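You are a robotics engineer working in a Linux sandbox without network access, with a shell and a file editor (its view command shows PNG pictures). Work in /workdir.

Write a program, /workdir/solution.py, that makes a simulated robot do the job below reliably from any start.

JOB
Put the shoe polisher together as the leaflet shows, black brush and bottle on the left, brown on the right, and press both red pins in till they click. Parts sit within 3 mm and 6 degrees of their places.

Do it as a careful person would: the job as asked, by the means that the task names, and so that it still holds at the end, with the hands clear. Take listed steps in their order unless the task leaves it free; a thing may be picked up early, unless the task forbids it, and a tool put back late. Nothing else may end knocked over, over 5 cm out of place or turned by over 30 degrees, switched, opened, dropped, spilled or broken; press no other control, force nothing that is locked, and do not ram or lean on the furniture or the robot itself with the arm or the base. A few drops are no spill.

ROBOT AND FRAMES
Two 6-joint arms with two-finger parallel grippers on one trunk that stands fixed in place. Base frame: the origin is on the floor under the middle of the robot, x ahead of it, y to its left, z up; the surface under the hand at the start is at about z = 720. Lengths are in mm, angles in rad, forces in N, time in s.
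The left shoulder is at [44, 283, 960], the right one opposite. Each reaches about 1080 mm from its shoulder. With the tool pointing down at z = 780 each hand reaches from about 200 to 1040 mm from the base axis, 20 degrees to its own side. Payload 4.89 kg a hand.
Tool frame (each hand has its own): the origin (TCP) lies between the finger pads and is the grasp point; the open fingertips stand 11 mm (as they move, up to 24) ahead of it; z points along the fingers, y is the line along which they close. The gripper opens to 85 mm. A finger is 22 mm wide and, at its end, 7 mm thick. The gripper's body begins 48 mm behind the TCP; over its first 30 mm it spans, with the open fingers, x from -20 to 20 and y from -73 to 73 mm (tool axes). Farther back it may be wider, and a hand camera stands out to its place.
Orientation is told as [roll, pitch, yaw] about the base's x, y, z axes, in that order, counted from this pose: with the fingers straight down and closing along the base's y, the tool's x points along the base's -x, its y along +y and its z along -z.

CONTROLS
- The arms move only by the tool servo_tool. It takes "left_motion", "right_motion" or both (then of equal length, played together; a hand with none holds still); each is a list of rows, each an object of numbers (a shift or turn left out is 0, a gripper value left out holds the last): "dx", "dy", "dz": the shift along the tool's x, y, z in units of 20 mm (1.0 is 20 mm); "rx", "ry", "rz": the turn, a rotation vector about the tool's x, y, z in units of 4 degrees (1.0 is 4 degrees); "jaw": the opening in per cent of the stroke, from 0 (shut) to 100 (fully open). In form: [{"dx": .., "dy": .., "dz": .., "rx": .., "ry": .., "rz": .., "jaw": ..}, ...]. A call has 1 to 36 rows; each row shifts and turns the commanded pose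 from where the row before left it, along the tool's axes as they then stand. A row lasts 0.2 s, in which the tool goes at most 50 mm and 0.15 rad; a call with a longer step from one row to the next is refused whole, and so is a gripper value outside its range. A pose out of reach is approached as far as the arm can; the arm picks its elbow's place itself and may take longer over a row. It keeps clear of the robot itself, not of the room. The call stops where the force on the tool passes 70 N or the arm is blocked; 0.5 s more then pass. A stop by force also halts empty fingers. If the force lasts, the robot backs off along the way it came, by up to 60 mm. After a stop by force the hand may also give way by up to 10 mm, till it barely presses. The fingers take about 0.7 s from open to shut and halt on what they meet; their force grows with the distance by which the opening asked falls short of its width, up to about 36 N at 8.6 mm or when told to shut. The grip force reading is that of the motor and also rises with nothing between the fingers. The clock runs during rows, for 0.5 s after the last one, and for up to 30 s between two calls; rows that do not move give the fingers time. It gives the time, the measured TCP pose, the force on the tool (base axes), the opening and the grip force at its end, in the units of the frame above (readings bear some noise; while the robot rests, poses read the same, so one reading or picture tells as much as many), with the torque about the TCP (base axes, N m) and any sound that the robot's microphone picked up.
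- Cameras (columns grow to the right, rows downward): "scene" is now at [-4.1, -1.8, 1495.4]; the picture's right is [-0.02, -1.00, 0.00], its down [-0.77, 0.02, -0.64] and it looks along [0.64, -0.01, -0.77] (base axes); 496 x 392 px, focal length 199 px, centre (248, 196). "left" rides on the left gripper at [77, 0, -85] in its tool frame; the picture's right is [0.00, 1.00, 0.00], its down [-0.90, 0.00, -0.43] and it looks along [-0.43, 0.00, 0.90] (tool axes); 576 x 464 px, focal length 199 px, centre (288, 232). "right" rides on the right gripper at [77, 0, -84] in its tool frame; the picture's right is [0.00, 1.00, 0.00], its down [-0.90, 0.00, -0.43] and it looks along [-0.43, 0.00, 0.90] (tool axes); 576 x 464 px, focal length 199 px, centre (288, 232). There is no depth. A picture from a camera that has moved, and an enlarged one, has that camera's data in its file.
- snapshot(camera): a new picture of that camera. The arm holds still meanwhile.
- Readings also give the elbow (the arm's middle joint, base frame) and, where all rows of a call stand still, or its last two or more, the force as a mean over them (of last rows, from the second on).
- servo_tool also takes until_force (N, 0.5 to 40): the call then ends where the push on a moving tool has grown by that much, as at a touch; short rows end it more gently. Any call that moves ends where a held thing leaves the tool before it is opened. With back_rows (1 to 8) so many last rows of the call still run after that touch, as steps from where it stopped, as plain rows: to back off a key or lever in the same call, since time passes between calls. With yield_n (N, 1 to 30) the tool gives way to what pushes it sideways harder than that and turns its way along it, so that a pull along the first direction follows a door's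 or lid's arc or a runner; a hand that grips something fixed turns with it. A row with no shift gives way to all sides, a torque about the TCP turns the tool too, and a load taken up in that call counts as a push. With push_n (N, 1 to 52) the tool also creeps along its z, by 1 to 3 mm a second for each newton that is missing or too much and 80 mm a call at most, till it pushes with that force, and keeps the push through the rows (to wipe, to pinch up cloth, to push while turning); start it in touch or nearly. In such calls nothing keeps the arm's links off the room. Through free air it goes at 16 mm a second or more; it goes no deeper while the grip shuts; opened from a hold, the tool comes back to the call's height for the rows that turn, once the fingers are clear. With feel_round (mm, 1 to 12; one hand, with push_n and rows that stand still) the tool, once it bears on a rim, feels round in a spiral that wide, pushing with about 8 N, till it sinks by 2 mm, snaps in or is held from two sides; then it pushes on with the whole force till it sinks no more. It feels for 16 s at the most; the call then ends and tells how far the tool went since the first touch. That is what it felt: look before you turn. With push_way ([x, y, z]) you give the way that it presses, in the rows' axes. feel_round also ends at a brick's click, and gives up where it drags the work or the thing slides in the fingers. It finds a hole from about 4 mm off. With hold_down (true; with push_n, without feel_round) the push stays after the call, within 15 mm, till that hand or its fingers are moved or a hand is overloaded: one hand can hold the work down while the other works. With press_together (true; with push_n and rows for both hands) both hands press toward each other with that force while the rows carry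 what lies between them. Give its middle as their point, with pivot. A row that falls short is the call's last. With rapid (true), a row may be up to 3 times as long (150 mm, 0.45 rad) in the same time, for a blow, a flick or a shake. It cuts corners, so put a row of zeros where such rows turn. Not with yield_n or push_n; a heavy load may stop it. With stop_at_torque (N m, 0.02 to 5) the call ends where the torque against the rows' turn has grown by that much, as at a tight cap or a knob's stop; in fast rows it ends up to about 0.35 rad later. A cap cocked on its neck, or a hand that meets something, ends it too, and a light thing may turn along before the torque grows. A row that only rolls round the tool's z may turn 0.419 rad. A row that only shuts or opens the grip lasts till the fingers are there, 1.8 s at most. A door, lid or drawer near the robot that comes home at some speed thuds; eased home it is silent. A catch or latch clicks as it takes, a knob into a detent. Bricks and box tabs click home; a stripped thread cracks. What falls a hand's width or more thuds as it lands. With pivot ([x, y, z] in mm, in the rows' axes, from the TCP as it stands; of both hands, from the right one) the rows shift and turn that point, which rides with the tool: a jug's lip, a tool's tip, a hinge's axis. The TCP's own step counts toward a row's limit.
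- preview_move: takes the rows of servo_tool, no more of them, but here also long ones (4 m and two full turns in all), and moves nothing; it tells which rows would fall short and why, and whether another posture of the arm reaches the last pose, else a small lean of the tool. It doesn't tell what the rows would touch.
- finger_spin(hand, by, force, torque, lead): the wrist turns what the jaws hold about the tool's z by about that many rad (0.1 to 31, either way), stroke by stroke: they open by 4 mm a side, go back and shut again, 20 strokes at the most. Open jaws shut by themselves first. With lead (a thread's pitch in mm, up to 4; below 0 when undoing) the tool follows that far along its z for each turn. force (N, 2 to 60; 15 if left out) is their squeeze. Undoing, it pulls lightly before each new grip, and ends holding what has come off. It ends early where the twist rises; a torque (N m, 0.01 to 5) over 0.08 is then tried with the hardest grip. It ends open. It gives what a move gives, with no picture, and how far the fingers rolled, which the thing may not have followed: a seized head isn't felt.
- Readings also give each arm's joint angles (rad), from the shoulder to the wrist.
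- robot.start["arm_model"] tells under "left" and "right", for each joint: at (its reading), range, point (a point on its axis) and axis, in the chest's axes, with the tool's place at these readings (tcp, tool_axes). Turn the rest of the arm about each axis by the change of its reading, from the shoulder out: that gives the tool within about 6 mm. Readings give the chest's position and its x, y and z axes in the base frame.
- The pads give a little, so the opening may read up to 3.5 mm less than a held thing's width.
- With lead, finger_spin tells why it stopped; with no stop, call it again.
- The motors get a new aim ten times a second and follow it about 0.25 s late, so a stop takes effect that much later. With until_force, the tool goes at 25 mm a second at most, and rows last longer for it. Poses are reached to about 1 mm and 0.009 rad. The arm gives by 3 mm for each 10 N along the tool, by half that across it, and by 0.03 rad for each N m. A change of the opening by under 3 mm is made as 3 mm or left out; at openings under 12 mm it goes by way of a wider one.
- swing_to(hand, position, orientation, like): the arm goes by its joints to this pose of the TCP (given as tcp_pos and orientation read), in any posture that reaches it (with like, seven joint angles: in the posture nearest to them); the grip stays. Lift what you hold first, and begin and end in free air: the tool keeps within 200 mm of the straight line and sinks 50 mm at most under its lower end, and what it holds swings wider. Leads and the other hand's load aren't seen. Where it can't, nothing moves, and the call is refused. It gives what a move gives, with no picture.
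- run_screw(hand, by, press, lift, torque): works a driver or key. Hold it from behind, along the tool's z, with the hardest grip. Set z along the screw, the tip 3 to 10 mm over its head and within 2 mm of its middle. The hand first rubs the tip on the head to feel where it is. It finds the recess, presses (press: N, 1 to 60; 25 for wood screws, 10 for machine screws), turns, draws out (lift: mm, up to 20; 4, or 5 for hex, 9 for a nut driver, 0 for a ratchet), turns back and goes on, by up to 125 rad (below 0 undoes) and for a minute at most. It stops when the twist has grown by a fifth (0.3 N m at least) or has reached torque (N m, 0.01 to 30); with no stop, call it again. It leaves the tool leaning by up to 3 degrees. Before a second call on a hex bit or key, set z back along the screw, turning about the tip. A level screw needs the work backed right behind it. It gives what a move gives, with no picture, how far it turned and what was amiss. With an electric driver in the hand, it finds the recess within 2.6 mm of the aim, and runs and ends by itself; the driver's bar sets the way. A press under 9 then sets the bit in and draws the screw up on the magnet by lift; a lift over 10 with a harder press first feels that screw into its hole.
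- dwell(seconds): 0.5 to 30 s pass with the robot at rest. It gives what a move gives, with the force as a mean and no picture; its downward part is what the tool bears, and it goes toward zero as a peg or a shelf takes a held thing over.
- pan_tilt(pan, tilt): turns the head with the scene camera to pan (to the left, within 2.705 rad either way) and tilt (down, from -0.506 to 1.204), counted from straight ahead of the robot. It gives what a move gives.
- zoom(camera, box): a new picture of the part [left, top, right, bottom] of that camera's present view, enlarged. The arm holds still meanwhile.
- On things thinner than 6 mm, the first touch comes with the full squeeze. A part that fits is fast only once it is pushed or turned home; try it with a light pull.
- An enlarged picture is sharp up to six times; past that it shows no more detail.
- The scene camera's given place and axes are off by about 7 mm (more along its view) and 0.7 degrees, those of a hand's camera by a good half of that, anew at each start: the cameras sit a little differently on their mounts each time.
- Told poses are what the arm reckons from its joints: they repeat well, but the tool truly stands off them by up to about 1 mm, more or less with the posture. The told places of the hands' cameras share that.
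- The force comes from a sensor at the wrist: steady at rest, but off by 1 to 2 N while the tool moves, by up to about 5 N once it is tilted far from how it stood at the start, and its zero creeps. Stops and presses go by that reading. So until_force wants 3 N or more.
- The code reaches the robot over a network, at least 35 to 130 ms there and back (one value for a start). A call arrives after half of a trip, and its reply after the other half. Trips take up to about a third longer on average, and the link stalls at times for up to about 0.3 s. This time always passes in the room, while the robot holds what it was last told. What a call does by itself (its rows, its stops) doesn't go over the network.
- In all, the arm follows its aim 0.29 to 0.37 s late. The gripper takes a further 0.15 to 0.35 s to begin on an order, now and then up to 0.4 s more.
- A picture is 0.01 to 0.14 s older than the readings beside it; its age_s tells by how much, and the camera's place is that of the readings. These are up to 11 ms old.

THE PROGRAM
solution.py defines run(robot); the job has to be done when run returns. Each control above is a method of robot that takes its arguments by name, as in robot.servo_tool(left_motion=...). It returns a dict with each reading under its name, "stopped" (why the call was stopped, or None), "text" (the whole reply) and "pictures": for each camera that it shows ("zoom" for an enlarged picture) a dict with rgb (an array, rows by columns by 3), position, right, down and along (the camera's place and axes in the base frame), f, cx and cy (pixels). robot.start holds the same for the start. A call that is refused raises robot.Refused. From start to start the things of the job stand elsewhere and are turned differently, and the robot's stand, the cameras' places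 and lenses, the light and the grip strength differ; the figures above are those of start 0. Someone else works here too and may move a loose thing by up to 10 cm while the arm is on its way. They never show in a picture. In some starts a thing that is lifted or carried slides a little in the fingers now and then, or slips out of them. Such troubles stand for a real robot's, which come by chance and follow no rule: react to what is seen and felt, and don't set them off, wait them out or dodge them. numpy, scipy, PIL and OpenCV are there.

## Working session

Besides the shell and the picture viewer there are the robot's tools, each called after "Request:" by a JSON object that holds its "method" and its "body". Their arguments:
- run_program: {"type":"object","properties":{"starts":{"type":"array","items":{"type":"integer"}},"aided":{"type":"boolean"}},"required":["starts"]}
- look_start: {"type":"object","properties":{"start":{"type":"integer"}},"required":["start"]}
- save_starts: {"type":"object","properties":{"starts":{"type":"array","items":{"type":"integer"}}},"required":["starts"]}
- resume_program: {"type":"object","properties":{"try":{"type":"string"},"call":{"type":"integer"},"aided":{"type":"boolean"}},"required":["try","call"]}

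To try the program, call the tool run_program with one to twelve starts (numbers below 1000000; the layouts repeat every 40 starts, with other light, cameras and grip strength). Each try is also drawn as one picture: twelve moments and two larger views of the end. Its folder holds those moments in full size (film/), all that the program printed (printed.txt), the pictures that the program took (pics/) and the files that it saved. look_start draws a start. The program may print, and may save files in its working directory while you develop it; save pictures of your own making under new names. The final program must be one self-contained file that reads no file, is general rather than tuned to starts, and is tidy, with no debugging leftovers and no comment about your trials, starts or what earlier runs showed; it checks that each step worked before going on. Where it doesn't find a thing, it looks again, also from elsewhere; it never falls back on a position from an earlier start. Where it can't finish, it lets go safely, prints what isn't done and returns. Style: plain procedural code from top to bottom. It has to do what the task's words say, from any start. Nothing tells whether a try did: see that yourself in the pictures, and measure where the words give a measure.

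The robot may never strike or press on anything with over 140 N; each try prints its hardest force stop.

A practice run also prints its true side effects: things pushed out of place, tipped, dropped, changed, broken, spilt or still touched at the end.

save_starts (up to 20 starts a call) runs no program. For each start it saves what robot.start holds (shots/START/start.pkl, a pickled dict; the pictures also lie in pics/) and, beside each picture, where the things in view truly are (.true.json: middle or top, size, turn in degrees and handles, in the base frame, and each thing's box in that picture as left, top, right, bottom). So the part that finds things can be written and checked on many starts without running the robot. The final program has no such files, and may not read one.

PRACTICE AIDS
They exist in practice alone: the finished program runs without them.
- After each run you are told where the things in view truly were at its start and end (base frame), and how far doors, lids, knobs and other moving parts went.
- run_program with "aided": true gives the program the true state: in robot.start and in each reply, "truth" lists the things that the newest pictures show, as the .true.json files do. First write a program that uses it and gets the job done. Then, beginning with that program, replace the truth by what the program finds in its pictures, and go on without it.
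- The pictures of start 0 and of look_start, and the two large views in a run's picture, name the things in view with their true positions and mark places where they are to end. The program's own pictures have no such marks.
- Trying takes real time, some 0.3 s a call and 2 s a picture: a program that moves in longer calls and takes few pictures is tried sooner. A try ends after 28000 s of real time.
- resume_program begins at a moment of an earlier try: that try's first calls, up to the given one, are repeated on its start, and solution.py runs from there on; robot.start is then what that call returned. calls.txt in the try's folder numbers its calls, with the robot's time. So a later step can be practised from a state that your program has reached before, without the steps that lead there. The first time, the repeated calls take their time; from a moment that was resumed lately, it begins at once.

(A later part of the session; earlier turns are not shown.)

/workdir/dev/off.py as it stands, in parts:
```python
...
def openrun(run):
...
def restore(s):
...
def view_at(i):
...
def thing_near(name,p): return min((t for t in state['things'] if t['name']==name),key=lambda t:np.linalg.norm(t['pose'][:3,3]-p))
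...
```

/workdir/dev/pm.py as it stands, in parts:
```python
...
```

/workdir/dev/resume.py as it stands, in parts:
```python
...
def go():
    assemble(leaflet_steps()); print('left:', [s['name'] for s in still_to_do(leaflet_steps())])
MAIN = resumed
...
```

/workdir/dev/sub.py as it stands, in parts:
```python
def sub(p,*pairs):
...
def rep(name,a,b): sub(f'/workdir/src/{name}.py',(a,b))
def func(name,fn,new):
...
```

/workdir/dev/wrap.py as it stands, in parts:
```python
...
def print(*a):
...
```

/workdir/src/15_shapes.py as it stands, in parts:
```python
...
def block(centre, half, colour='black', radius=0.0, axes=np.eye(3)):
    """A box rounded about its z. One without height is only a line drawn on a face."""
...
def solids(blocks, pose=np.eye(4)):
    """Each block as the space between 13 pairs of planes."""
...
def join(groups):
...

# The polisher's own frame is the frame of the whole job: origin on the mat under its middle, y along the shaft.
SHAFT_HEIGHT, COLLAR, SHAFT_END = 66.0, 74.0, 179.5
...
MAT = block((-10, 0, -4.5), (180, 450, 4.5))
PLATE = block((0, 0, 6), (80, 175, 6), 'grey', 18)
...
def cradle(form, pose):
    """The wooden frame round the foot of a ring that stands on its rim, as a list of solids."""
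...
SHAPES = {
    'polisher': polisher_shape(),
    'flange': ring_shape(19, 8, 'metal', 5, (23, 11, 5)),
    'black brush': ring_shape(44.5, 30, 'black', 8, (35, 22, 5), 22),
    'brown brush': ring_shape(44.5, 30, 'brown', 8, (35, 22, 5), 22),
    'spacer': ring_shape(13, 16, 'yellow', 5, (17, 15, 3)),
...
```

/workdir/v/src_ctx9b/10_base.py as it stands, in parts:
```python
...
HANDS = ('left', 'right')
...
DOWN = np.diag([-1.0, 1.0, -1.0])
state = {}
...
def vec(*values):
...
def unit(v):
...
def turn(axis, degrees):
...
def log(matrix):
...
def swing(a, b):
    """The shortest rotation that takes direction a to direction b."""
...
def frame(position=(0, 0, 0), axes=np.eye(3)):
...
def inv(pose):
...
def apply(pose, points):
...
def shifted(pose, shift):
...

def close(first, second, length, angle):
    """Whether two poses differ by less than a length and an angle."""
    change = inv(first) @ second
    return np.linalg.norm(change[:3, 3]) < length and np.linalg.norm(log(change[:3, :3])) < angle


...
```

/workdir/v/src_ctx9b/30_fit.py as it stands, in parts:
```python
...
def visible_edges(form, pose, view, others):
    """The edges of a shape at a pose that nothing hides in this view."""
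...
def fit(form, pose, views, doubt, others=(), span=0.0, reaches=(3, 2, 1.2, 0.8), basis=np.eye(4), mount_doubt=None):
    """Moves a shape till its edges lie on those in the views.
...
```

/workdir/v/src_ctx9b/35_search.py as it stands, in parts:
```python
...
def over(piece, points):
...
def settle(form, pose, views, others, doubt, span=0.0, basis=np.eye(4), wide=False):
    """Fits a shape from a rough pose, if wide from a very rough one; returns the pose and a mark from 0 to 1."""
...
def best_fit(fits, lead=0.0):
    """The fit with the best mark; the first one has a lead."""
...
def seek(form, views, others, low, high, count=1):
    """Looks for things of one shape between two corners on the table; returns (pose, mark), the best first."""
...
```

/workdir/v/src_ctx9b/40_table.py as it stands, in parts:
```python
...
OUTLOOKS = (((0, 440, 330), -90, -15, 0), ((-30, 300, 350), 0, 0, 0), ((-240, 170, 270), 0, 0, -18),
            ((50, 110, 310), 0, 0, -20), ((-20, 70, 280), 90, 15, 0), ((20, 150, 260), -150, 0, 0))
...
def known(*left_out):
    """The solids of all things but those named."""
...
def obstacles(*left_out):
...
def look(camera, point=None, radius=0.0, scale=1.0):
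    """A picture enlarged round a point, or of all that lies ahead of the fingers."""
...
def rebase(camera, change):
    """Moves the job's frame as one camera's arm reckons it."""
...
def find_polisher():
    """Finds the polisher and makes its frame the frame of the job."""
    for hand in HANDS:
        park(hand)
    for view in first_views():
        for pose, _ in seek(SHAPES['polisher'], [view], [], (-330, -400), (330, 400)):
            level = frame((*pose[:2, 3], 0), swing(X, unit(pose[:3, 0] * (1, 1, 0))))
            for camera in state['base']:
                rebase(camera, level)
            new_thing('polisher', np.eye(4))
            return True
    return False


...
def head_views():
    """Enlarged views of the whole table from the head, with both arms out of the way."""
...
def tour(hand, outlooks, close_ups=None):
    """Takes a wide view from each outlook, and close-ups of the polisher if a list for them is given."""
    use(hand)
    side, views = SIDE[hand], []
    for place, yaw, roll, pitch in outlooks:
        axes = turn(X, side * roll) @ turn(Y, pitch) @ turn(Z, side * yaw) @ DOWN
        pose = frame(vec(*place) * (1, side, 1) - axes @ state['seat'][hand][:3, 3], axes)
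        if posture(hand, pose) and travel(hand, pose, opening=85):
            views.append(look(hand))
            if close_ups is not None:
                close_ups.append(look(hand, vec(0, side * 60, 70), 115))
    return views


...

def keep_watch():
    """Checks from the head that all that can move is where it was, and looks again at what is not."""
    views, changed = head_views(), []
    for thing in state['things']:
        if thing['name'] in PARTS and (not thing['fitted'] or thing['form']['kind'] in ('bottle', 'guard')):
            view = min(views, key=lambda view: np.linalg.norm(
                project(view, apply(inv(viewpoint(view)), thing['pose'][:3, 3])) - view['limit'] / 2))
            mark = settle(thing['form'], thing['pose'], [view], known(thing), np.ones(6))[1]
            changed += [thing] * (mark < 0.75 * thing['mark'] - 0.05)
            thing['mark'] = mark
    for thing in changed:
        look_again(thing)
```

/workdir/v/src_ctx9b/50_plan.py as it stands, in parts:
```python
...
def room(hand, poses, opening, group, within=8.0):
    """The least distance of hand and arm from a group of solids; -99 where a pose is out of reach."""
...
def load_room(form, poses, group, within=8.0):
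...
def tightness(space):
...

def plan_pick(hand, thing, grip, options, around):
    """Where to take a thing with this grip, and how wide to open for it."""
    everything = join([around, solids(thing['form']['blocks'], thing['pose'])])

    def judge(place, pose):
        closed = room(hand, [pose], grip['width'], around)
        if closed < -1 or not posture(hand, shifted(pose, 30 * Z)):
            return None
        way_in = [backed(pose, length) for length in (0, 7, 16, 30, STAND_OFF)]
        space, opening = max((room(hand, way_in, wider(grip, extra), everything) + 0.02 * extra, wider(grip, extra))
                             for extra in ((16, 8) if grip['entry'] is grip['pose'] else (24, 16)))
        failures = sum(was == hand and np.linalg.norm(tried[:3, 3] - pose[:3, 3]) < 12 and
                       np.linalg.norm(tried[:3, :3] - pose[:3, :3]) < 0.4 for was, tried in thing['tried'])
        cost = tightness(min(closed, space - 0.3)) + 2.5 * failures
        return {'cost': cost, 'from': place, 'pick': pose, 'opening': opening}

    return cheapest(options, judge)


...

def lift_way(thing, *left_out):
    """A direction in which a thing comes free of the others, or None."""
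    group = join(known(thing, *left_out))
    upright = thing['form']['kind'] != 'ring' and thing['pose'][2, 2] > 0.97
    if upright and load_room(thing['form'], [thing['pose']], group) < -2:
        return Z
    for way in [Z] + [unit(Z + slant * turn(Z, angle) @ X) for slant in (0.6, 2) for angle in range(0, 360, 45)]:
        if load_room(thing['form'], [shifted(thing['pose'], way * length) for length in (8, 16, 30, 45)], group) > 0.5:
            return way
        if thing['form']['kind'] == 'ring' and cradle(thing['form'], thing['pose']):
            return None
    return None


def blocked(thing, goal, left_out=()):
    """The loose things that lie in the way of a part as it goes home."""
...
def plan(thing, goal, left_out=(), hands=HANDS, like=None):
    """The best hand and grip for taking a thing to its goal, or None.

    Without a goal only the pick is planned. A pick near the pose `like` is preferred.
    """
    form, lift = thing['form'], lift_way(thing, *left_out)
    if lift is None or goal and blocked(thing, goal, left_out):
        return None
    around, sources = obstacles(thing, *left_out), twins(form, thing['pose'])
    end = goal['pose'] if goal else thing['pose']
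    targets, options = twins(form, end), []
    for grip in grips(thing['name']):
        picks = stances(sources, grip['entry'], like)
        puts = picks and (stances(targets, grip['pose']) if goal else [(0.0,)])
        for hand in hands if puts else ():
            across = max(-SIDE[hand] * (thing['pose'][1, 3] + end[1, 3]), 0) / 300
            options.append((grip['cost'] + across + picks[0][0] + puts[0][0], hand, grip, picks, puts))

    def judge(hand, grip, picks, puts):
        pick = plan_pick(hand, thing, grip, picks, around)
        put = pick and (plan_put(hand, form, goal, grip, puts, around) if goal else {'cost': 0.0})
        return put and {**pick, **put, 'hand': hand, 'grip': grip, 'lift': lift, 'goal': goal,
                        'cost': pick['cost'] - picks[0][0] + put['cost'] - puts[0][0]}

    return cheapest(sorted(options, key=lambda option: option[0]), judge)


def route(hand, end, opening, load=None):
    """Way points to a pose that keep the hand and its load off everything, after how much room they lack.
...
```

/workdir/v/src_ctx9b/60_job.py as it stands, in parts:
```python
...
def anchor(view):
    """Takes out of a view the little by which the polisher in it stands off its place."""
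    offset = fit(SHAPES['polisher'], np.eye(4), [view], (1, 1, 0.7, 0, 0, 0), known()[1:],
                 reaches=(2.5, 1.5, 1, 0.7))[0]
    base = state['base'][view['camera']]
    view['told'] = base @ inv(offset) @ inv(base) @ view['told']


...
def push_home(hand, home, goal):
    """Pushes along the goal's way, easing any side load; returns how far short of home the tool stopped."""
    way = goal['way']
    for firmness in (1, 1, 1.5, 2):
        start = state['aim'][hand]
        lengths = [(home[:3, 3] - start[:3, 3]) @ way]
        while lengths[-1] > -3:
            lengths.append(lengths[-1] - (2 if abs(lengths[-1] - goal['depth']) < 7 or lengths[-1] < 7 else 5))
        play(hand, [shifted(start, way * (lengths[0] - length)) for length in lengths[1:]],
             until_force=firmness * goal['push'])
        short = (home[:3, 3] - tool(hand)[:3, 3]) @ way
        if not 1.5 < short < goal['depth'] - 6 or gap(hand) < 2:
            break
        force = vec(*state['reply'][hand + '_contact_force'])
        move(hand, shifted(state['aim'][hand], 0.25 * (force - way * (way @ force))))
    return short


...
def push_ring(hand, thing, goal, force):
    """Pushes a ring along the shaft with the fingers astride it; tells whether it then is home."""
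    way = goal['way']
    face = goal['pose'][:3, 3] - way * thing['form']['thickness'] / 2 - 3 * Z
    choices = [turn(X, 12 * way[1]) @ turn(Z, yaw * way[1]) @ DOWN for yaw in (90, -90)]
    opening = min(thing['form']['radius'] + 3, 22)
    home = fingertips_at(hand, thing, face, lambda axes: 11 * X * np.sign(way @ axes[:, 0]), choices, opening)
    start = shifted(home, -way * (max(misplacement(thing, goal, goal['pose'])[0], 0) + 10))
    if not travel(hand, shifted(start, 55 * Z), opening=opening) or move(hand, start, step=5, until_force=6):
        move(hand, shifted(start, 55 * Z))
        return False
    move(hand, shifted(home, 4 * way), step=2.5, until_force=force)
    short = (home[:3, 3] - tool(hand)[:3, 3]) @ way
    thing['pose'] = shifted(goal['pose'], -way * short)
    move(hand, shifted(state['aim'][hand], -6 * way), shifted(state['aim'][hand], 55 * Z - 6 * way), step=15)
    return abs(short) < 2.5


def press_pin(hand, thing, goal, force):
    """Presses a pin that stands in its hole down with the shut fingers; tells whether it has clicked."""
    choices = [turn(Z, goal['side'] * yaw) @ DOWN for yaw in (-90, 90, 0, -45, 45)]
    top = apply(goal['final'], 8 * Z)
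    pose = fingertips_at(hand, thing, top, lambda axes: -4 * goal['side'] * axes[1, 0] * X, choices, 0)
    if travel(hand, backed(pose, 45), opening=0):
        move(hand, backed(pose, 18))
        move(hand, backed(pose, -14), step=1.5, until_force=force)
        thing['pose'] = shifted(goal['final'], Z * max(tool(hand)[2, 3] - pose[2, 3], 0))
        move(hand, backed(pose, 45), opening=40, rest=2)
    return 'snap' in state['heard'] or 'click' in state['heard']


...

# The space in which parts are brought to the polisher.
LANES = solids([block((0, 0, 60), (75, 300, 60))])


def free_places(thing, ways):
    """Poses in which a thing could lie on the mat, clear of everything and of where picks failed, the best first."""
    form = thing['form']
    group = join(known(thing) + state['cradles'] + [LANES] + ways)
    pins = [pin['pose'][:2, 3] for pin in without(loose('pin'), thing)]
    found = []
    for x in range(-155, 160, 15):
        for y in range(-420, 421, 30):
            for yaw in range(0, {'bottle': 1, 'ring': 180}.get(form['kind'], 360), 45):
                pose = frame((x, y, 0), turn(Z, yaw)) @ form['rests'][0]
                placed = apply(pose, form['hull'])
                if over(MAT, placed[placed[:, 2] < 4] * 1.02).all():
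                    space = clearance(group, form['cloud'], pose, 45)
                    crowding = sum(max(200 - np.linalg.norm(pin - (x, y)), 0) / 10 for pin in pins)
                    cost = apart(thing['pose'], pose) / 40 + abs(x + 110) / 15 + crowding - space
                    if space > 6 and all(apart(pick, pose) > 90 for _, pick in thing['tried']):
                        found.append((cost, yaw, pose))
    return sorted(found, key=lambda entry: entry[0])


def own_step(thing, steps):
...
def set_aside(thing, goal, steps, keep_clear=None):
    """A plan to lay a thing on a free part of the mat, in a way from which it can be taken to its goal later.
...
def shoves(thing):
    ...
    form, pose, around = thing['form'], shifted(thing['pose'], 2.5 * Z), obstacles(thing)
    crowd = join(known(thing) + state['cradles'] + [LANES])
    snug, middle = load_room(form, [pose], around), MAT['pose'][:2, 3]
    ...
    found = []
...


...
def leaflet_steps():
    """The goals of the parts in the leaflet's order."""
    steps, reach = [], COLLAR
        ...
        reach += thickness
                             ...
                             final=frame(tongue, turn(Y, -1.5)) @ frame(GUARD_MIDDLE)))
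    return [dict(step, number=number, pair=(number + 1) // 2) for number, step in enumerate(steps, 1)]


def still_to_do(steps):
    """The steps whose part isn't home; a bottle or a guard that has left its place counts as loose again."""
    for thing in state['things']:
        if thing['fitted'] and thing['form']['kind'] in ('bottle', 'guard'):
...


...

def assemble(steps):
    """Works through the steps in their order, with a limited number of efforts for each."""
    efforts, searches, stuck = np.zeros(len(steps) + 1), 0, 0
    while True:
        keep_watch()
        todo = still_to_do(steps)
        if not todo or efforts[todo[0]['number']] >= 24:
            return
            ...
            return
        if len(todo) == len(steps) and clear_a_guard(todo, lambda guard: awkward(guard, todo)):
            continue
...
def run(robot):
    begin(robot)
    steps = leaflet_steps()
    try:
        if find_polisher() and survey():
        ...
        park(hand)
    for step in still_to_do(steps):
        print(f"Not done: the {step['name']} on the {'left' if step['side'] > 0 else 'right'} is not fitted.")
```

```bash
cd /workdir && cat dev/off.py; cat dev/sub.py; cat dev/t_cf.py | head -40; ls dev; ls runs | tail -50 | tr '\n' ' '
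```

```text
"""Offline helpers: exec the sources and draw overlays."""
import glob, pickle, sys, time
sys.path.insert(0,'/workdir/dev')
from show import montage
for f in sorted(glob.glob('/workdir/src/*.py')): exec(compile(open(f).read(),f,'exec'))
np.set_printoptions(suppress=True,precision=2,linewidth=160)
STARTS=[1,3,4,6,7,8,12,14,15,16,18,19]
def load(s): return pickle.load(open(f'/workdir/runs/009_start{s}/log.pkl','rb'))
def true_machine(L):
    F=np.array([t['centre'] for t in L[0]['truth'] if 'spacer' in t['name']]+[t['centre'] for p in L for t in p['truth'] if 'spacer' in t['name']])
    return vec(np.median(F[:,0])+15,(F[:,1].max()+F[:,1].min())/2,729)
def overlay(view,items,crop=None):
    im=np.ascontiguousarray(view['rgb'].astype(np.uint8)); allp=[]
    for form,pose,*rest in items:
        e=visible_edges(form,pose,view,rest[0] if rest else [])
        if not len(e): continue
        px=project(view,apply(inv(viewpoint(view))@pose,e[:,0])); allp.append(px)
    k=1
    if crop and allp:
        a=np.vstack(allp); c=(a.max(0)+a.min(0))/2; h=(a.max(0)-a.min(0)).max()*0.65+6; k=crop/2/h
        im=cv2.warpAffine(im,np.array([[k,0,crop/2-k*c[0]],[0,k,crop/2-k*c[1]]]),(crop,crop),flags=cv2.INTER_CUBIC); allp=[(p-c)*k+crop/2 for p in allp]
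    elif crop: return np.zeros((crop,crop,3),np.uint8)
    for px in allp:
        for p in px: cv2.circle(im,tuple(np.round(p*8).astype(int).tolist()),9,(255,0,255),-1,cv2.LINE_AA,3)
    return im
NAME={'metal flange':'flange','black brush wheel':'black brush','brown brush wheel':'brown brush','yellow spacer':'spacer','felt buff':'buff','black cream bottle':'black bottle','brown cream bottle':'brown bottle','green splash guard':'guard','red locking pin':'pin'}
def views_of(L,tags):
    V=[]
    for p in L:
        if p['tag'] in tags:
            v=develop(p['hand'],p)
            if p['hand']!='scene': v['screens']=[solids(gripper_shape(p['gap']),inv(state['base'][p['hand']])@frame(p['tcp'],p['R']))]
            V.append(v)
    return V
def openrun(run):
    global RUN
    f=glob.glob(f'/workdir/runs/{run}*/log.pkl')[0]; RUN=pickle.load(open(f,'rb'))
    if RUN['pics'] and 'at' in RUN['pics'][0]:
        raw=np.fromfile(f.replace('log.pkl','pics.bin'),np.uint8)
        class Lazy(dict):
            def __missing__(p,k):
                if k!='rgb': raise KeyError(k)
                return cv2.imdecode(raw[p['at']:p['at']+p['n']],cv2.IMREAD_COLOR)
        RUN['pics']=[Lazy(p) for p in RUN['pics']]
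    restore(RUN['plans'][0] if RUN['plans'] else RUN['end']); state['mat']={c:[] for c in state['base']}
    for p in RUN['pics'][:30]:
        if p['hand']=='scene' or p['f']<300: learn_mat(p['hand'],p)
    return RUN
_develop=develop
def develop(camera,picture,scale=1.0):
    v=_develop(camera,picture,scale); v['rgb']=cv2.resize(np.asarray(picture['rgb']),None,fx=scale,fy=scale,interpolation=cv2.INTER_AREA); return v
def restore(s):
    state.update({k:(dict(v) if isinstance(v,dict) else v) for k,v in s.items() if k not in('things','mat')}); state['cradles']=list(s['cradles'])
    state['things']=[dict(t,form=SHAPES.get(t['name'],SHAPES['flange']),tried=list(t['tried'])) for t in s['things']]
def view_at(i):
    p=RUN['pics'][i]; v=develop(p['hand'],p,p.get('scale',1.0)); v['screens']=p['screens']; v['index']=i; return v
def drawn(i,after=None,names=None):
    """Picture i with the things as known at picture `after`."""
    pics=RUN['pics']; after=i+1 if after is None else after
    restore(pics[after]['state'] if after<len(pics) else RUN['end']); v=develop(pics[i]['hand'],pics[i]); v['screens']=pics[i]['screens']
    return overlay(v,[(t['form'],t['pose'],known(t)) for t in state['things'] if not names or t['name'] in names])
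def thing_near(name,p): return min((t for t in state['things'] if t['name']==name),key=lambda t:np.linalg.norm(t['pose'][:3,3]-p))
def is_loose(t): return not t['fitted'] and t['name'] in PARTS
def sub(p,*pairs):
    s=open(p).read()
    for a,b in pairs:
        assert s.count(a)==1,(p,s.count(a),a); s=s.replace(a,b)
    open(p,'w').write(s)
def swap(p,start,end,new):
    s=open(p).read(); a=s.index(start); b=s.index(end,a) if end else len(s)
    open(p,'w').write(s[:a]+new+s[b:])
def rep(name,a,b): sub(f'/workdir/src/{name}.py',(a,b))
def func(name,fn,new):
    import re
    p=f'/workdir/src/{name}.py'; s=open(p).read(); a=s.index(f'def {fn}(')
    m=re.search(r'\n\n\n',s[a:]); b=a+m.start()+1 if m else len(s)
    open(p,'w').write(s[:a]+new+s[b:])
"""t_cf.py RUN... : replays the marks of all confirm calls."""
exec(open('/workdir/dev/off.py').read())
import re
cv2.setNumThreads(1)
for run in sys.argv[1:]:
    openrun(run); out=[]
    for l in open(f'/workdir/runs/{run}/trace.txt'):
        m=re.search(r'confirm ([a-z ]+) \[([\d, ]+)\] (\w+) mark ([\d.]+) \[([^\]]+)\]',l)
        if not m: continue
        idx=[int(x) for x in m[2].split(',')]; p=vec(*map(float,m[5].split()))
        restore(RUN['pics'][idx[-1]]['state']); V=[view_at(i) for i in idx]
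        th=thing_near(m[1],p); pose,mk=settle(th['form'],frame(p,th['pose'][:3,:3]),V,known(th),(3,3,3,5,5,5))
        out.append((mk,float(m[4]),m[1],idx,m[3]))
    out.sort(key=lambda o:o[0])
    print(run,{k:np.median(v,0).round().tolist() for k,v in state['mat'].items()},'median',np.median([o[0] for o in out]).round(2))
    for o in out[:5]: print('    new %.2f old %.2f'%o[:2],*o[2:])
b_collect.py
b_eval.py
brief.sh
cal.pkl
casts.py
dbg.py
end.py
lint.py
m_body.py
m_body2.py
m_grip.py
m_guard.py
m_parts.py
meas.py
mini.py
moves.py
odd.py
off.py
pm.py
q.pkl
q2.pkl
resume.py
show.py
slips.py
sub.py
t_cf.py
t_col.py
t_dbg.py
t_guard.py
t_held.py
t_mk.py
t_plan.py
t_survey.py
t_sv.py
t_world.py
tr.sh
v.py
world1.pkl
world12.pkl
world14.pkl
world15.pkl
world16.pkl
world18.pkl
world19.pkl
world3.pkl
world4.pkl
world6.pkl
world7.pkl
world8.pkl
wrap.py
035_start97 035_start98 035_start99 036_start139 036_start165 036_start168 036_start180 036_start93 036_start97 036_start98 036_start99 037_start60 037_start61 037_start62 037_start63 037_start64 037_start65 037_start66 037_start67 038_start100 038_start101 038_start102 038_start103 038_start104 038_start105 038_start106 038_start107 039_start104 039_start120 039_start121 039_start122 039_start123 039_start124 039_start126 039_start127 040_start128 040_start129 040_start130 040_start131 040_start132 040_start133 040_start134 040_start135 041_start28 041_start29 041_start30 041_start31 041_start32 041_start33 042_start33 
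```

```bash
cd /workdir && export OMP_NUM_THREADS=1 && cat > v/t1.py <<'E'
exec(open('/workdir/dev/off.py').read())
openrun('042_start33'); restore(RUN['plans'][1]); steps=leaflet_steps()
g=thing_near('guard',vec(28,227,14))
job=set_aside(g,own_step(g,steps),steps)
print(job['hand'],job['cost'],job['lift'],job['pick'][:3,3])
around=obstacles(g)
print('hand room on lift',[round(room(job['hand'],[shifted(job['pick'],job['lift']*l)],job['grip']['width'],around),1) for l in (0,5,10,15,20,25,30)])
group=join(known(g))
for way in [Z] + [unit(Z + slant * turn(Z, angle) @ X) for slant in (0.6, 2, 5) for angle in range(0, 360, 45)]:
    print(way, 'load %.1f'%load_room(g['form'], [shifted(g['pose'], way * length) for length in (8, 16, 30, 45)], group), 'hand %.1f'%room(job['hand'],[shifted(job['pick'],way*l) for l in (8,16,30)],job['grip']['width'],around))
E
timeout 300 python3 v/t1.py; grep -l "take.*until=20.* row" runs/03[6-9]*/trace.txt runs/040*/trace.txt; grep -h "take.*until=20.* row [0-9]" runs/03[6-9]*/trace.txt runs/040*/trace.txt | cut -c1-200
```

```text
left 3.2722117939179958 [0.51 0.   0.86] [-33.66 187.53  34.03]
hand room on lift [np.float64(2.9), 2.1, 1.6, -0.5, -4.4, -4.7, -5.3]
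[0. 0. 1.] load -1.8 hand -4.4
[0.51 0.   0.86] load 4.1 hand -1.4
[0.36 0.36 0.86] load 8.0 hand -1.8
[0.   0.51 0.86] load 6.0 hand 4.2
[-0.36  0.36  0.86] load 2.4 hand 6.9
[-0.51  0.    0.86] load -3.9 hand 8.0
[-0.36 -0.36  0.86] load -5.2 hand 3.7
[-0.   -0.51  0.86] load -5.7 hand -5.7
[ 0.36 -0.36  0.86] load -4.9 hand -5.6
[0.89 0.   0.45] load 5.7 hand -2.4
[0.63 0.63 0.45] load -0.7 hand -3.0
[0.   0.89 0.45] load -9.8 hand 1.5
[-0.63  0.63  0.45] load 1.2 hand 5.5
[-0.89  0.    0.45] load -1.9 hand 7.2
[-0.63 -0.63  0.45] load -3.3 hand 7.0
[-0.   -0.89  0.45] load -3.5 hand 3.8
[ 0.63 -0.63  0.45] load 4.0 hand -2.8
[0.98 0.   0.2 ] load 1.5 hand -3.5
[0.69 0.69 0.2 ] load -2.7 hand -2.0
[0.   0.98 0.2 ] load -6.6 hand -1.2
[-0.69  0.69  0.2 ] load -2.4 hand 4.6
[-0.98  0.    0.2 ] load -3.9 hand 5.3
[-0.69 -0.69  0.2 ] load -4.8 hand 5.0
[-0.   -0.98  0.2 ] load -0.1 hand 2.4
[ 0.69 -0.69  0.2 ] load 1.8 hand -1.2
```

```bash
cd /workdir && export OMP_NUM_THREADS=1
cat > v/e.py <<'E'
exec(open('/workdir/dev/sub.py').read())
func('50_plan','lift_way','''def lift_ways(thing, *left_out):
    """The directions in which a thing comes free of the others, the steepest first."""
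    form, pose, group = thing['form'], thing['pose'], join(known(thing, *left_out))
    if form['kind'] != 'ring' and pose[2, 2] > 0.97 and load_room(form, [pose], group) < -2:
        return [Z]
    slanted = [unit(Z + slant * turn(Z, angle) @ X) for slant in (0.6, 2) for angle in range(0, 360, 45)]
    return [way for way in [Z] + slanted * (not cradle(form, pose))
            if load_room(form, [shifted(pose, way * length) for length in (8, 16, 30, 45)], group) > 0.5]
''')
rep('50_plan','''    form, lift = thing['form'], lift_way(thing, *left_out)
    if lift is None or goal and blocked(thing, goal, left_out):''','''    form, lifts = thing['form'], lift_ways(thing, *left_out)
    if not lifts or goal and blocked(thing, goal, left_out):''')
rep('50_plan','pick = plan_pick(hand, thing, grip, picks, around)','pick = plan_pick(hand, thing, grip, picks, lifts, around)')
rep('50_plan',"'grip': grip, 'lift': lift, 'goal': goal,","'grip': grip, 'goal': goal,")
rep('50_plan','''def plan_pick(hand, thing, grip, options, around):
    """Where to take a thing with this grip, and how wide to open for it."""''','''def best_lift(hand, pose, opening, ways, around, enough):
    """(room, way) of the first way up on which the hand has enough room, or else of the roomiest."""
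    tried = []
    for way in ways:
        tried.append((room(hand, [shifted(pose, way * length) for length in (10, 20, 30)], opening, around), way))
        if tried[-1][0] >= enough:
            break
    return max(tried, key=lambda pair: pair[0])


def plan_pick(hand, thing, grip, options, lifts, around):
    """Where to take a thing with this grip, how wide to open for it, and which way to lift it."""''')
rep('50_plan','''        failures = sum(was''','''        if space < -0.7:
            return None
        above, lift = best_lift(hand, pose, grip['width'], lifts, around, min(closed, 2.5))
        failures = sum(was''')
rep('50_plan','''        cost = tightness(min(closed, space - 0.3)) + 2.5 * failures
        return {'cost': cost, 'from': place, 'pick': pose, 'opening': opening}''','''        cost = tightness(min(closed, space - 0.3, above)) + 2.5 * failures
        return {'cost': cost, 'from': place, 'pick': pose, 'opening': opening, 'lift': lift}''')
E
python3 v/e.py && cat > v/t1.py <<'E'
exec(open('/workdir/dev/off.py').read())
openrun('042_start33'); restore(RUN['plans'][1]); steps=leaflet_steps()
g=thing_near('guard',vec(28,227,14)); t=time.time()
job=set_aside(g,own_step(g,steps),steps)
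print(job['hand'],job['cost'],job['lift'],job['pick'][:3,3],time.time()-t)
around=obstacles(g)
print('hand room on lift',[round(room(job['hand'],[shifted(job['pick'],job['lift']*l)],job['grip']['width'],around),1) for l in (0,5,10,15,20,25,30)])
r=route(job['hand'],job['put'],36,(g,inv(job['grip']['pose'])))
E
timeout 300 python3 v/t1.py; grep -n "lift" src/*.py dev/*.py | cut -c1-170; cat dev/t_plan.py
```

```text
left 3.2722117939179958 [0.   0.51 0.86] [-33.66 187.53  34.03] 8.624314546585083
hand room on lift [np.float64(2.9), np.float64(4.0), np.float64(5.3), 4.6, 4.2, 5.3, 6.5]
src/20_motion.py:29:    lift = np.arctan2(up, out) + np.arccos((UPPER_ARM ** 2 + span ** 2 - FOREARM ** 2) / (2 * UPPER_ARM * span))
src/20_motion.py:30:    elbow = SHOULDER + UPPER_ARM * (np.cos(lift) * ahead + np.sin(lift) * Z)
src/50_plan.py:139:def best_lift(hand, pose, opening, ways, around, enough):
src/50_plan.py:149:def plan_pick(hand, thing, grip, options, lifts, around):
src/50_plan.py:150:    """Where to take a thing with this grip, how wide to open for it, and which way to lift it."""
src/50_plan.py:162:        above, lift = best_lift(hand, pose, grip['width'], lifts, around, min(closed, 2.5))
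src/50_plan.py:166:        return {'cost': cost, 'from': place, 'pick': pose, 'opening': opening, 'lift': lift}
src/50_plan.py:188:def lift_ways(thing, *left_out):
src/50_plan.py:210:    form, lifts = thing['form'], lift_ways(thing, *left_out)
src/50_plan.py:211:    if not lifts or goal and blocked(thing, goal, left_out):
src/50_plan.py:224:        pick = plan_pick(hand, thing, grip, picks, lifts, around)
src/60_job.py:61:    """Grips a thing and lifts it; notes in the plan how it sits in the hand, and tells whether it does."""
src/60_job.py:71:            snagged = move(hand, shifted(state['aim'][hand], 30 * job['lift']), step=5, until_force=20)
src/60_job.py:219:    if room(hand, [shifted(back, 40 * job['lift']), back], job['grip']['width'], obstacles(thing)) < -1:
src/60_job.py:221:    travel(hand, shifted(back, 40 * job['lift']), load=(thing, job['held']))
dev/slips.py:4:    L=open(f).read().split('\n'); plan='';lift=None
dev/slips.py:7:        if 'take<' in l and 'until=20' in l and lift is None or 'until=20' in l and 'take<' in l: lift=float(l[6:12]); lp=re.search(r' p \[(.*?)\]',l).grou
dev/slips.py:9:            print(f.split('/')[3],plan.split(',')[0],'dt',round(float(l[6:12])-(lift or 0),1),'from',re.sub(r'\s+',' ',lp),'at',re.sub(r'\s+',' ',re.search
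"""Plans the whole job on cached worlds."""
exec(open('/workdir/dev/off.py').read())
import os
for s in sys.argv[1:]:
    if os.path.exists(f'/workdir/dev/world{s}.pkl'):
        W,B=pickle.load(open(f'/workdir/dev/world{s}.pkl','rb')); state.update(base=B,things=[],cradles=[])
        for n,p in W: new_thing(n,p)
    else:
        r,_,k=s.partition(':'); restore(openrun(r)['plans'][int(k or 0)])
    steps=leaflet_steps(); out=[f'{s} x{state["base"]["left"][0,3]:.0f}:']; T=time.time(); t=T
    def carry_out(thing,job):
        global t
        d=f"{job['hand'][0]}{job['cost']:.1f}"+(f"/{lean_of(job['pick']):.0f}/{lean_of(job['put']):.0f}" if job['cost']>1.5 else '')+'a'*(job['grip']['entry'] is not job['grip']['pose'])+(f"({time.time()-t:.0f}s)" if time.time()-t>7 else ''); t=time.time()
        if 'number' in job['goal']:
            if job['cost']>1.5: out.append(f"{thing['name'][:2]}:{d}")
            thing['fitted']=job['goal']['number']; thing['pose']=job['goal']['final']
        else: out.append(f"[{thing['name']} {thing['pose'][:2,3].round()} aside {d} to {job['to'][:2,3]}]"); thing['pose']=job['to']
        return True
    def fake(hand,*T,**k):
        state['aim'][hand]=T[-1]
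    move=fake; travel=lambda hand,end,**k: fake(hand,end) or True; use=lambda h:None; tool=lambda h:state['aim'][h]; state.setdefault('aim',{})
    def look_again(t): out.append(f"<{t['name']} {t['pose'][:2,3].round()}>")
    keep_watch=lambda:None; search=lambda l:None
    assemble(steps)
    print(*out,'MISSING' if any(missing(n) for n in PARTS) else '','LEFT',[st['name'] for st in still_to_do(steps)][:2],f'{time.time()-T:.0f}s',flush=True)
```

```bash
cd /workdir && export OMP_NUM_THREADS=1 && cat > v/e.py <<'E'
exec(open('/workdir/dev/sub.py').read())
func('35_search','ground','''def polisher_pose():
    return state['things'][0]['pose'] if state['things'] else np.eye(4)


def ground(points):
    """The height of what lies under points: the polisher's plate, the mat or the table."""
    return np.where(over(PLATE, apply(inv(polisher_pose()), points)), 12.0, np.where(over(MAT, points), 0.0, -9.0))
''')
rep('15_shapes',"# The polisher's own frame is the frame of the whole job: origin on the mat under its middle, y along the shaft.",
 "# The polisher's own frame, as it stands at first, is the job's: origin on the mat under its middle, y along the shaft.")
rep('40_table',"close_ups.append(look(hand, vec(0, side * 60, 70), 115))","close_ups.append(look(hand, apply(polisher_pose(), (0, side * 60, 70)), 115))")
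rep('40_table','''def keep_watch():
    """Checks from the head that all that can move is where it was, and looks again at what is not."""
    views, changed = head_views(), []
''','''def polisher_shifted(view):
    """Where a view from the head shows the polisher, if that is not where it was; else None."""
    form, place, others = SHAPES['polisher'], polisher_pose(), known()[1:]
    pose, mark = settle(form, place, [view], others, (3, 3, 0, 0, 0, 1))
    if mark < 0.8 * state['things'][0]['mark']:
        fits = [settle(form, place, [view], others, (10, 10, 0, 0, 0, 4), span, wide=True) for span in (0, 110)]
        fits += seek(form, [view], [], place[:2, 3] - 130, place[:2, 3] + 130)
        pose, mark = best_fit([(pose, mark)] + fits, 0.1)
    state['things'][0]['mark'] = mark
    return None if close(place, pose, 2, 0.012) else pose


def move_polisher(pose):
    """Notes the polisher's new place; all that is fitted goes along."""
    change = flat(pose) @ inv(polisher_pose())
    for thing in state['things']:
        if thing['fitted'] or thing['name'] == 'polisher':
            thing['pose'] = change @ thing['pose']


def follow_polisher(view):
    """Measures the polisher anew, with the cameras of both hands, if it has been pushed out of its place."""
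    rough, close_ups = polisher_shifted(view), []
    if rough is not None:
        move_polisher(rough)
        for hand in HANDS:
            tour(hand, OUTLOOKS[1:4], close_ups)
        move_polisher(fit(SHAPES['polisher'], polisher_pose(), close_ups, (4, 4, 0, 0, 0, 2), known()[1:],
                          reaches=(5, 4, 3, 2, 1.5, 1, 0.7))[0])


def keep_watch():
    """Checks from the head that all that can move is where it was, and looks again at what is not."""
    views, changed = head_views(), []
    follow_polisher(views[0])
''')
rep('40_table','''            level = frame((*pose[:2, 3], 0), swing(X, unit(pose[:3, 0] * (1, 1, 0))))
            for camera in state['base']:
                rebase(camera, level)
''','''            for camera in state['base']:
                rebase(camera, flat(pose))
''')
rep('10_base','''def close(first, second''','''def flat(pose):
    """A pose laid level at the height zero."""
    return frame((*pose[:2, 3], 0), swing(X, unit(pose[:3, 0] * (1, 1, 0))))


def close(first, second''')
rep('60_job','''    offset = fit(SHAPES['polisher'], np.eye(4), [view], (1, 1, 0.7, 0, 0, 0), known()[1:],
                 reaches=(2.5, 1.5, 1, 0.7))[0]
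    base = state['base'][view['camera']]
    view['told'] = base @ inv(offset) @ inv(base) @ view['told']
''','''    place, base = polisher_pose(), state['base'][view['camera']]
    seen = fit(SHAPES['polisher'], place, [view], (1, 1, 0.7, 0, 0, 0), known()[1:], reaches=(2.5, 1.5, 1, 0.7))[0]
    view['told'] = base @ place @ inv(seen) @ inv(base) @ view['told']
''')
rep('60_job','''    way = goal['way']
    face = goal''','''    way, side = goal['way'], goal['side']
    face = goal''')
rep('60_job',"choices = [turn(X, 12 * way[1]) @ turn(Z, yaw * way[1]) @ DOWN for yaw in (90, -90)]",
 "choices = [polisher_pose()[:3, :3] @ turn(X, -12 * side) @ turn(Z, -yaw * side) @ DOWN for yaw in (90, -90)]")
rep('60_job',"choices = [turn(Z, goal['side'] * yaw) @ DOWN for yaw in (-90, 90, 0, -45, 45)]",
 "choices = [polisher_pose()[:3, :3] @ turn(Z, goal['side'] * yaw) @ DOWN for yaw in (-90, 90, 0, -45, 45)]")
rep('60_job','''# The space in which parts are brought to the polisher.
LANES = solids([block((0, 0, 60), (75, 300, 60))])
''','''def lanes():
    """The space in which parts are brought to the polisher."""
    return solids([block((0, 0, 60), (75, 300, 60))], polisher_pose())
''')
rep('60_job',"state['cradles'] + [LANES] + ways","state['cradles'] + [lanes()] + ways")
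rep('60_job',"state['cradles'] + [LANES])","state['cradles'] + [lanes()])")
rep('60_job','''    """The goals of the parts in the leaflet's order."""''','''    """The goals of the parts in the leaflet's order, for the polisher as it now stands."""''')
rep('60_job','''    return [dict(step, number=number, pair=(number + 1) // 2) for number, step in enumerate(steps, 1)]
''','''    place = polisher_pose()
    for number, step in enumerate(steps, 1):
        step.update(number=number, pair=(number + 1) // 2, pose=place @ step['pose'], final=place @ step['final'],
                    way=place[:3, :3] @ step['way'])
    return steps
''')
rep('60_job','''def still_to_do(steps):
    """The steps whose part isn't home; a bottle or a guard that has left its place counts as loose again."""
''','''def still_to_do():
    """The steps whose part isn't home; a bottle or a guard that has left its place counts as loose again."""
    steps = leaflet_steps()
''')
rep('60_job','''def assemble(steps):
    """Works through the steps in their order, with a limited number of efforts for each."""
    efforts, searches, stuck = np.zeros(len(steps) + 1), 0, 0
    while True:
        keep_watch()
        todo = still_to_do(steps)
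''','''def assemble():
    """Works through the steps in their order, with a limited number of efforts for each."""
    count = len(leaflet_steps())
    efforts, searches, stuck = np.zeros(count + 1), 0, 0
    while True:
        keep_watch()
        todo = still_to_do()
''')
rep('60_job',"if len(todo) == len(steps) and","if len(todo) == count and")
rep('60_job','''    steps = leaflet_steps()
    try:''','''    try:''')
rep('60_job',"            assemble(steps)","            assemble()")
rep('60_job',"for step in still_to_do(steps):","for step in still_to_do():")
E
python3 v/e.py && sed -i 's/assemble(steps)/assemble()/; s/still_to_do(steps)/still_to_do()/' dev/t_plan.py && sed -i 's/assemble(leaflet_steps())/assemble()/; s/still_to_do(leaflet_steps())/still_to_do()/' dev/resume.py && cat > v/t2.py <<'E'
# head-view fit of the polisher in all keep_watch views
exec(open('/workdir/dev/off.py').read())
cv2.setNumThreads(1)
for run in sys.argv[1:]:
    R=openrun(run); out=[]
    idx=[i for i,p in enumerate(R['pics']) if p['hand']=='scene' and 'keep_watch' in p['tag']][::3]
    t=time.time()
    for i in idx:
        restore(R['pics'][i]['state']); v=view_at(i)
        pose,mark=settle(SHAPES['polisher'],np.eye(4),[v],known()[1:],(3,3,0,0,0,1))
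        out.append((*pose[:3,3],np.degrees(log(pose[:3,:3])[2]),mark))
    out=np.array(out); m=out[:,4]
    print(run,len(idx),'max|xyz|',abs(out[:,:3]).max(0),'yaw %.2f'%abs(out[:,3]).max(),'mark %.2f..%.2f'%(m.min(),m.max()),'min ratio %.2f'%(m[1:]/m[:-1]).min(),'%.2fs'%((time.time()-t)/len(idx)),flush=True)
    if '042' in run: print(out)
E
timeout 500 python3 v/t2.py 042_start33 $(ls runs | grep -E '^(037|039|040)')
```

```text
042_start33 5 max|xyz| [5.67 1.46 0.  ] yaw 1.78 mark 0.52..0.80 min ratio 0.75 0.10s
[[ 0.16  0.05  0.   -0.03  0.8 ]
 [ 0.26  0.13  0.   -0.01  0.78]
 [ 5.67  1.01  0.   -1.78  0.71]
 [ 1.49  1.46 -0.    0.52  0.53]
 [ 2.16  1.1   0.   -0.02  0.52]]
037_start60 23 max|xyz| [0.47 0.13 0.  ] yaw 0.44 mark 0.65..0.79 min ratio 0.95 0.10s
037_start61 22 max|xyz| [0.3  0.16 0.  ] yaw 0.14 mark 0.63..0.78 min ratio 0.94 0.10s
037_start62 18 max|xyz| [0.73 0.29 0.  ] yaw 0.36 mark 0.64..0.75 min ratio 0.97 0.09s
037_start63 20 max|xyz| [0.23 0.23 0.  ] yaw 0.08 mark 0.67..0.78 min ratio 0.96 0.11s
037_start64 20 max|xyz| [0.61 0.15 0.  ] yaw 0.13 mark 0.66..0.76 min ratio 0.97 0.11s
037_start65 25 max|xyz| [0.56 0.18 0.  ] yaw 0.20 mark 0.67..0.76 min ratio 0.96 0.11s
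037_start66 26 max|xyz| [0.53 0.13 0.  ] yaw 0.11 mark 0.66..0.75 min ratio 0.96 0.11s
037_start67 19 max|xyz| [0.47 0.43 0.  ] yaw 0.40 mark 0.66..0.78 min ratio 0.96 0.09s
039_start104 20 max|xyz| [0.69 0.24 0.  ] yaw 0.52 mark 0.67..0.77 min ratio 0.97 0.11s
039_start120 19 max|xyz| [0.34 0.14 0.  ] yaw 0.48 mark 0.66..0.75 min ratio 0.96 0.10s
039_start121 20 max|xyz| [0.3  0.32 0.  ] yaw 0.78 mark 0.62..0.74 min ratio 0.96 0.10s
039_start122 19 max|xyz| [0.6  0.23 0.  ] yaw 0.37 mark 0.69..0.78 min ratio 0.97 0.10s
039_start123 21 max|xyz| [0.33 0.12 0.  ] yaw 0.12 mark 0.67..0.77 min ratio 0.94 0.11s
039_start124 23 max|xyz| [0.36 0.15 0.  ] yaw 0.57 mark 0.68..0.78 min ratio 0.97 0.10s
039_start126 19 max|xyz| [0.46 0.11 0.  ] yaw 0.09 mark 0.64..0.76 min ratio 0.96 0.10s
039_start127 21 max|xyz| [0.51 0.44 0.  ] yaw 0.44 mark 0.65..0.76 min ratio 0.95 0.10s
040_start128 19 max|xyz| [0.58 0.17 0.  ] yaw 0.51 mark 0.62..0.75 min ratio 0.95 0.09s
040_start129 18 max|xyz| [0.46 0.16 0.  ] yaw 0.10 mark 0.65..0.75 min ratio 0.96 0.11s
040_start130 25 max|xyz| [0.59 0.14 0.  ] yaw 0.20 mark 0.65..0.75 min ratio 0.96 0.10s
040_start131 21 max|xyz| [0.5  0.19 0.  ] yaw 0.10 mark 0.67..0.78 min ratio 0.96 0.10s
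040_start132 19 max|xyz| [0.28 0.11 0.  ] yaw 0.15 mark 0.66..0.77 min ratio 0.96 0.10s
040_start133 21 max|xyz| [0.46 0.34 0.  ] yaw 0.58 mark 0.60..0.71 min ratio 0.97 0.10s
040_start134 22 max|xyz| [0.62 0.14 0.  ] yaw 0.09 mark 0.64..0.75 min ratio 0.96 0.10s
040_start135 22 max|xyz| [0.72 0.2  0.  ] yaw 0.52 mark 0.67..0.76 min ratio 0.97 0.10s
```

```bash
cd /workdir && export OMP_NUM_THREADS=1 && cat > v/e.py <<'E'
exec(open('/workdir/dev/sub.py').read())
func('40_table','polisher_shifted','''def polisher_seen(view):
    """Where a view from the head shows the polisher."""
    form, place, others = SHAPES['polisher'], polisher_pose(), known()[1:]
    fits = [settle(form, place, [view], others, (3, 3, 0, 0, 0, 1))]
    fits += [settle(form, place @ frame(axes=turn(Z, yaw)), [view], others, (5, 5, 0, 0, 0, 2), 15)
             for yaw in (-9, -6, -3, 0, 3, 6, 9)]
    if best_fit(fits)[1] < 0.58:
        fits += seek(form, [view], [], place[:2, 3] - 130, place[:2, 3] + 130)
    return best_fit(fits, 0.03)[0]
''')
func('40_table','follow_polisher','''def measure_polisher():
    """Measures the polisher's place anew with the cameras of both hands."""
    close_ups = []
    for hand in HANDS:
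        tour(hand, OUTLOOKS[1:4], close_ups)
    for span, reaches in ((8, (4, 3)), (0, (2, 1.5, 1, 0.7))):
        move_polisher(fit(SHAPES['polisher'], polisher_pose(), close_ups, (4, 4, 0, 0, 0, 2), known()[1:], span,
                          reaches)[0])
''')
rep('40_table','''    views, changed = head_views(), []
    follow_polisher(views[0])
''','''    views, changed = head_views(), []
    seen = polisher_seen(views[0])
    if not close(seen, polisher_pose(), 2, 0.015):
        move_polisher(seen)
        measure_polisher()
''')
E
python3 v/e.py && cat > v/t2.py <<'E'
exec(open('/workdir/dev/off.py').read())
cv2.setNumThreads(1); rng=np.random.default_rng(0)
def err(p): return '%.1f/%.1f'%(np.linalg.norm(p[:2,3]),np.degrees(log(p[:3,:3])[2]))
for run in sys.argv[1:]:
    R=openrun(run); out=[]
    idx=[i for i,p in enumerate(R['pics']) if p['hand']=='scene' and 'keep_watch' in p['tag']][::3]
    t=time.time()
    if '042' in run:
        for i in idx:
            restore(R['pics'][i]['state']); p=polisher_seen(view_at(i)); print(p[:3,3],np.degrees(log(p[:3,:3])))
        continue
    for i in idx[::5]:
        v=view_at(i)
        for mm,deg in ((0,0),(6,4),(15,10),(70,20)):
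            restore(R['pics'][i]['state']); move_polisher(frame((*rng.uniform(-mm,mm,2),0),turn(Z,rng.uniform(-deg,deg)))); was=polisher_pose()
            p=polisher_seen(v); bad=not close(flat(p),np.eye(4),3,0.025)
            out.append(f'{err(was)}->{err(p)}' if bad else '.')
    print(run,*out,'%.1fs'%((time.time()-t)/len(out)),flush=True)
E
timeout 570 python3 v/t2.py 042_start33 $(ls runs | grep -E '^(037|040)')
```

```text
[0.16 0.05 0.  ] [-0.   -0.   -0.03]
[0.26 0.13 0.  ] [-0.   -0.   -0.01]
[5.86 0.97 0.  ] [-0.   -0.   -2.07]
[8.51 1.56 0.  ] [-0.   -0.   -3.03]
[9.39 1.47 0.  ] [-0.   -0.   -3.33]
037_start60 . . . . . . . . . . . . . . . 66.7/4.9->3.9/0.2 . . . 56.1/-17.9->4.6/-0.1 0.5s
037_start61 . . . . . . . . . . . 84.4/18.3->4.5/0.4 . . . 9.7/17.2->4.8/0.2 . . . 77.3/-17.3->4.9/0.3 0.5s
037_start62 . . . . . . . . . . . . . . . . 0.5s
037_start63 . . . . . . . 44.2/1.0->3.7/0.1 . . . 50.0/-12.2->5.1/0.1 . . . 65.8/-4.2->5.2/0.0 0.5s
037_start64 . . . . . . . 43.2/19.5->3.1/-0.2 . . . . . . . 48.4/-11.0->5.9/0.2 0.5s
037_start65 . . . . . . . . . . . . . . . . . . . . 0.6s
037_start66 . . . 81.6/15.3->3.2/0.1 . . . . . . . 60.4/-10.4->4.3/0.1 . . . 55.4/-4.2->4.9/0.2 . . . 75.6/-13.5->3.9/0.4 . . . . 0.6s
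037_start67 . . . . . . . . . . . . . . . . 0.5s
040_start128 . . . . . . . . . . . 32.2/-8.9->3.6/0.1 . . . . 0.5s
040_start129 . . . 81.1/-9.5->3.4/-0.0 . . . 41.2/17.4->3.8/-0.1 . . . 40.0/-7.0->4.4/0.2 . . . . 0.5s
040_start130 . . . 56.5/-3.7->3.5/-0.1 . . . 72.1/-14.0->4.2/-0.1 . . . 43.7/-8.7->4.3/-0.1 . . . . . . . . 0.4s
040_start131 . . . . . . . . . . . . . . . . . . . . 0.5s
040_start132 . . . . . . . . . . . 53.6/-9.0->4.1/0.1 . . . 73.4/-12.0->3.3/0.2 0.5s
040_start133 . . . 75.0/-15.1->3.2/-1.1 . . . 43.2/-1.4->3.6/-0.1 . . . 22.4/-12.0->3.4/0.2 . . . 70.2/9.9->3.3/0.2 . . . 72.4/16.5->1.8/-1.7 0.6s
040_start134 . . . . . . . . . . . . . . . 70.1/-6.6->4.6/-0.4 . . . . 0.5s
040_start135 . . . . . . . . . . . . . . . 70.2/-3.5->4.7/0.1 . . . 3.3/15.6->5.8/0.4 0.4s
```

```bash
cd /workdir && export OMP_NUM_THREADS=1 && cat > v/t3.py <<'E'
exec(open('/workdir/dev/off.py').read())
cv2.setNumThreads(1); rng=np.random.default_rng(0); A=[]
for run in sys.argv[1:]:
    R=openrun(run); out=[]
    idx=[i for i,p in enumerate(R['pics']) if 'measure_held' in p['tag'] and 'peek' not in p['tag']]
    for i in idx:
        V=[view_at(j) for j in (i-1,i) if 'measure_held' in R['pics'][j]['tag']]; row=[]
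        for mm in (0,6,20):
            restore(R['pics'][i]['state']); a=rng.uniform(0,360); move_polisher(frame(turn(Z,a)@X*mm))
            s=[(fit(SHAPES['polisher'],polisher_pose(),[v],(1,1,0.7,0,0,0),known()[1:],reaches=(2.5,1.5,1,0.7))[1],len(visible_edges(SHAPES['polisher'],polisher_pose(),v,known()[1:]))) for v in V]
            row.append(s)
        out.append(row)
    print(run,' '.join('/'.join('%.0f'%(100*max(x[0] for x in s)) for s in row)+'(%d)'%sum(x[1] for x in row[0]) for row in out),flush=True)
E
timeout 570 python3 v/t3.py 042_start33 040_start128 040_start129 040_start130 037_start60 037_start61
```

```text
042_start33 90/67/23(106) 22/18/36(105) 23/11/25(103) 20/17/59(107)
040_start128 100/24/31(108) 100/40/39(100) 64/53/38(170) 77/57/21(151) 84/16/27(94) 82/38/32(103) 69/36/45(136) 67/35/17(119) 71/34/8(69) 61/25/11(64) 66/22/12(130) 71/41/14(94) 76/25/19(135) 79/36/14(111) 99/22/11(284) 95/36/5(300) 88/39/14(290) 84/45/18(314) 86/34/23(307) 83/36/12(257) 90/26/11(226) 92/24/16(240)
040_start129 90/26/54(98) 93/20/16(106) 67/56/27(157) 81/27/48(159) 78/35/19(100) 86/25/33(101) 80/33/32(117) 72/39/43(118) 57/16/19(69) 75/31/11(67) 85/52/12(96) 83/62/21(113) 76/23/18(131) 90/23/8(119) 97/26/8(280) 94/36/30(297) 95/44/14(310) 88/25/15(289) 86/17/23(216) 86/48/20(226) 86/32/12(230) 81/25/13(238)
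040_start130 85/26/36(134) 87/46/23(102) 64/55/27(158) 81/45/42(164) 81/33/26(101) 81/53/31(97) 72/40/28(126) 65/50/39(110) 65/37/17(66) 71/42/36(64) 74/52/25(152) 85/28/52(96) 79/67/9(59) 84/79/27(132) 100/24/15(279) 94/36/19(299) 86/34/20(283) 86/38/20(310) 80/27/21(260) 84/42/22(282) 79/40/16(231) 81/34/32(241)
037_start60 100/41/29(108) 92/32/25(113) 66/42/33(165) 79/46/32(171) 83/29/19(96) 87/31/35(97) 79/60/29(133) 81/33/18(135) 61/40/7(67) 74/33/27(102) 90/33/31(135) 71/31/25(91) 71/35/19(126) 78/66/31(98) 93/39/14(353) 97/32/10(356) 95/44/16(322) 88/48/22(289) 91/30/16(292) 90/19/21(211) 90/22/9(232) 84/39/25(297) 84/34/17(308) 82/27/35(253)
037_start61 89/35/18(136) 90/61/34(103) 70/52/38(174) 84/50/24(169) 87/49/39(100) 88/29/27(102) 70/42/40(137) 68/37/26(129) 50/42/36(63) 81/40/20(69) 74/36/18(126) 76/51/36(95) 79/26/30(141) 80/34/19(124) 95/33/18(282) 97/34/18(282) 95/46/15(302) 85/28/23(287) 91/36/25(314) 83/44/28(295) 80/34/20(253) 83/47/22(301) 87/28/23(251)
```

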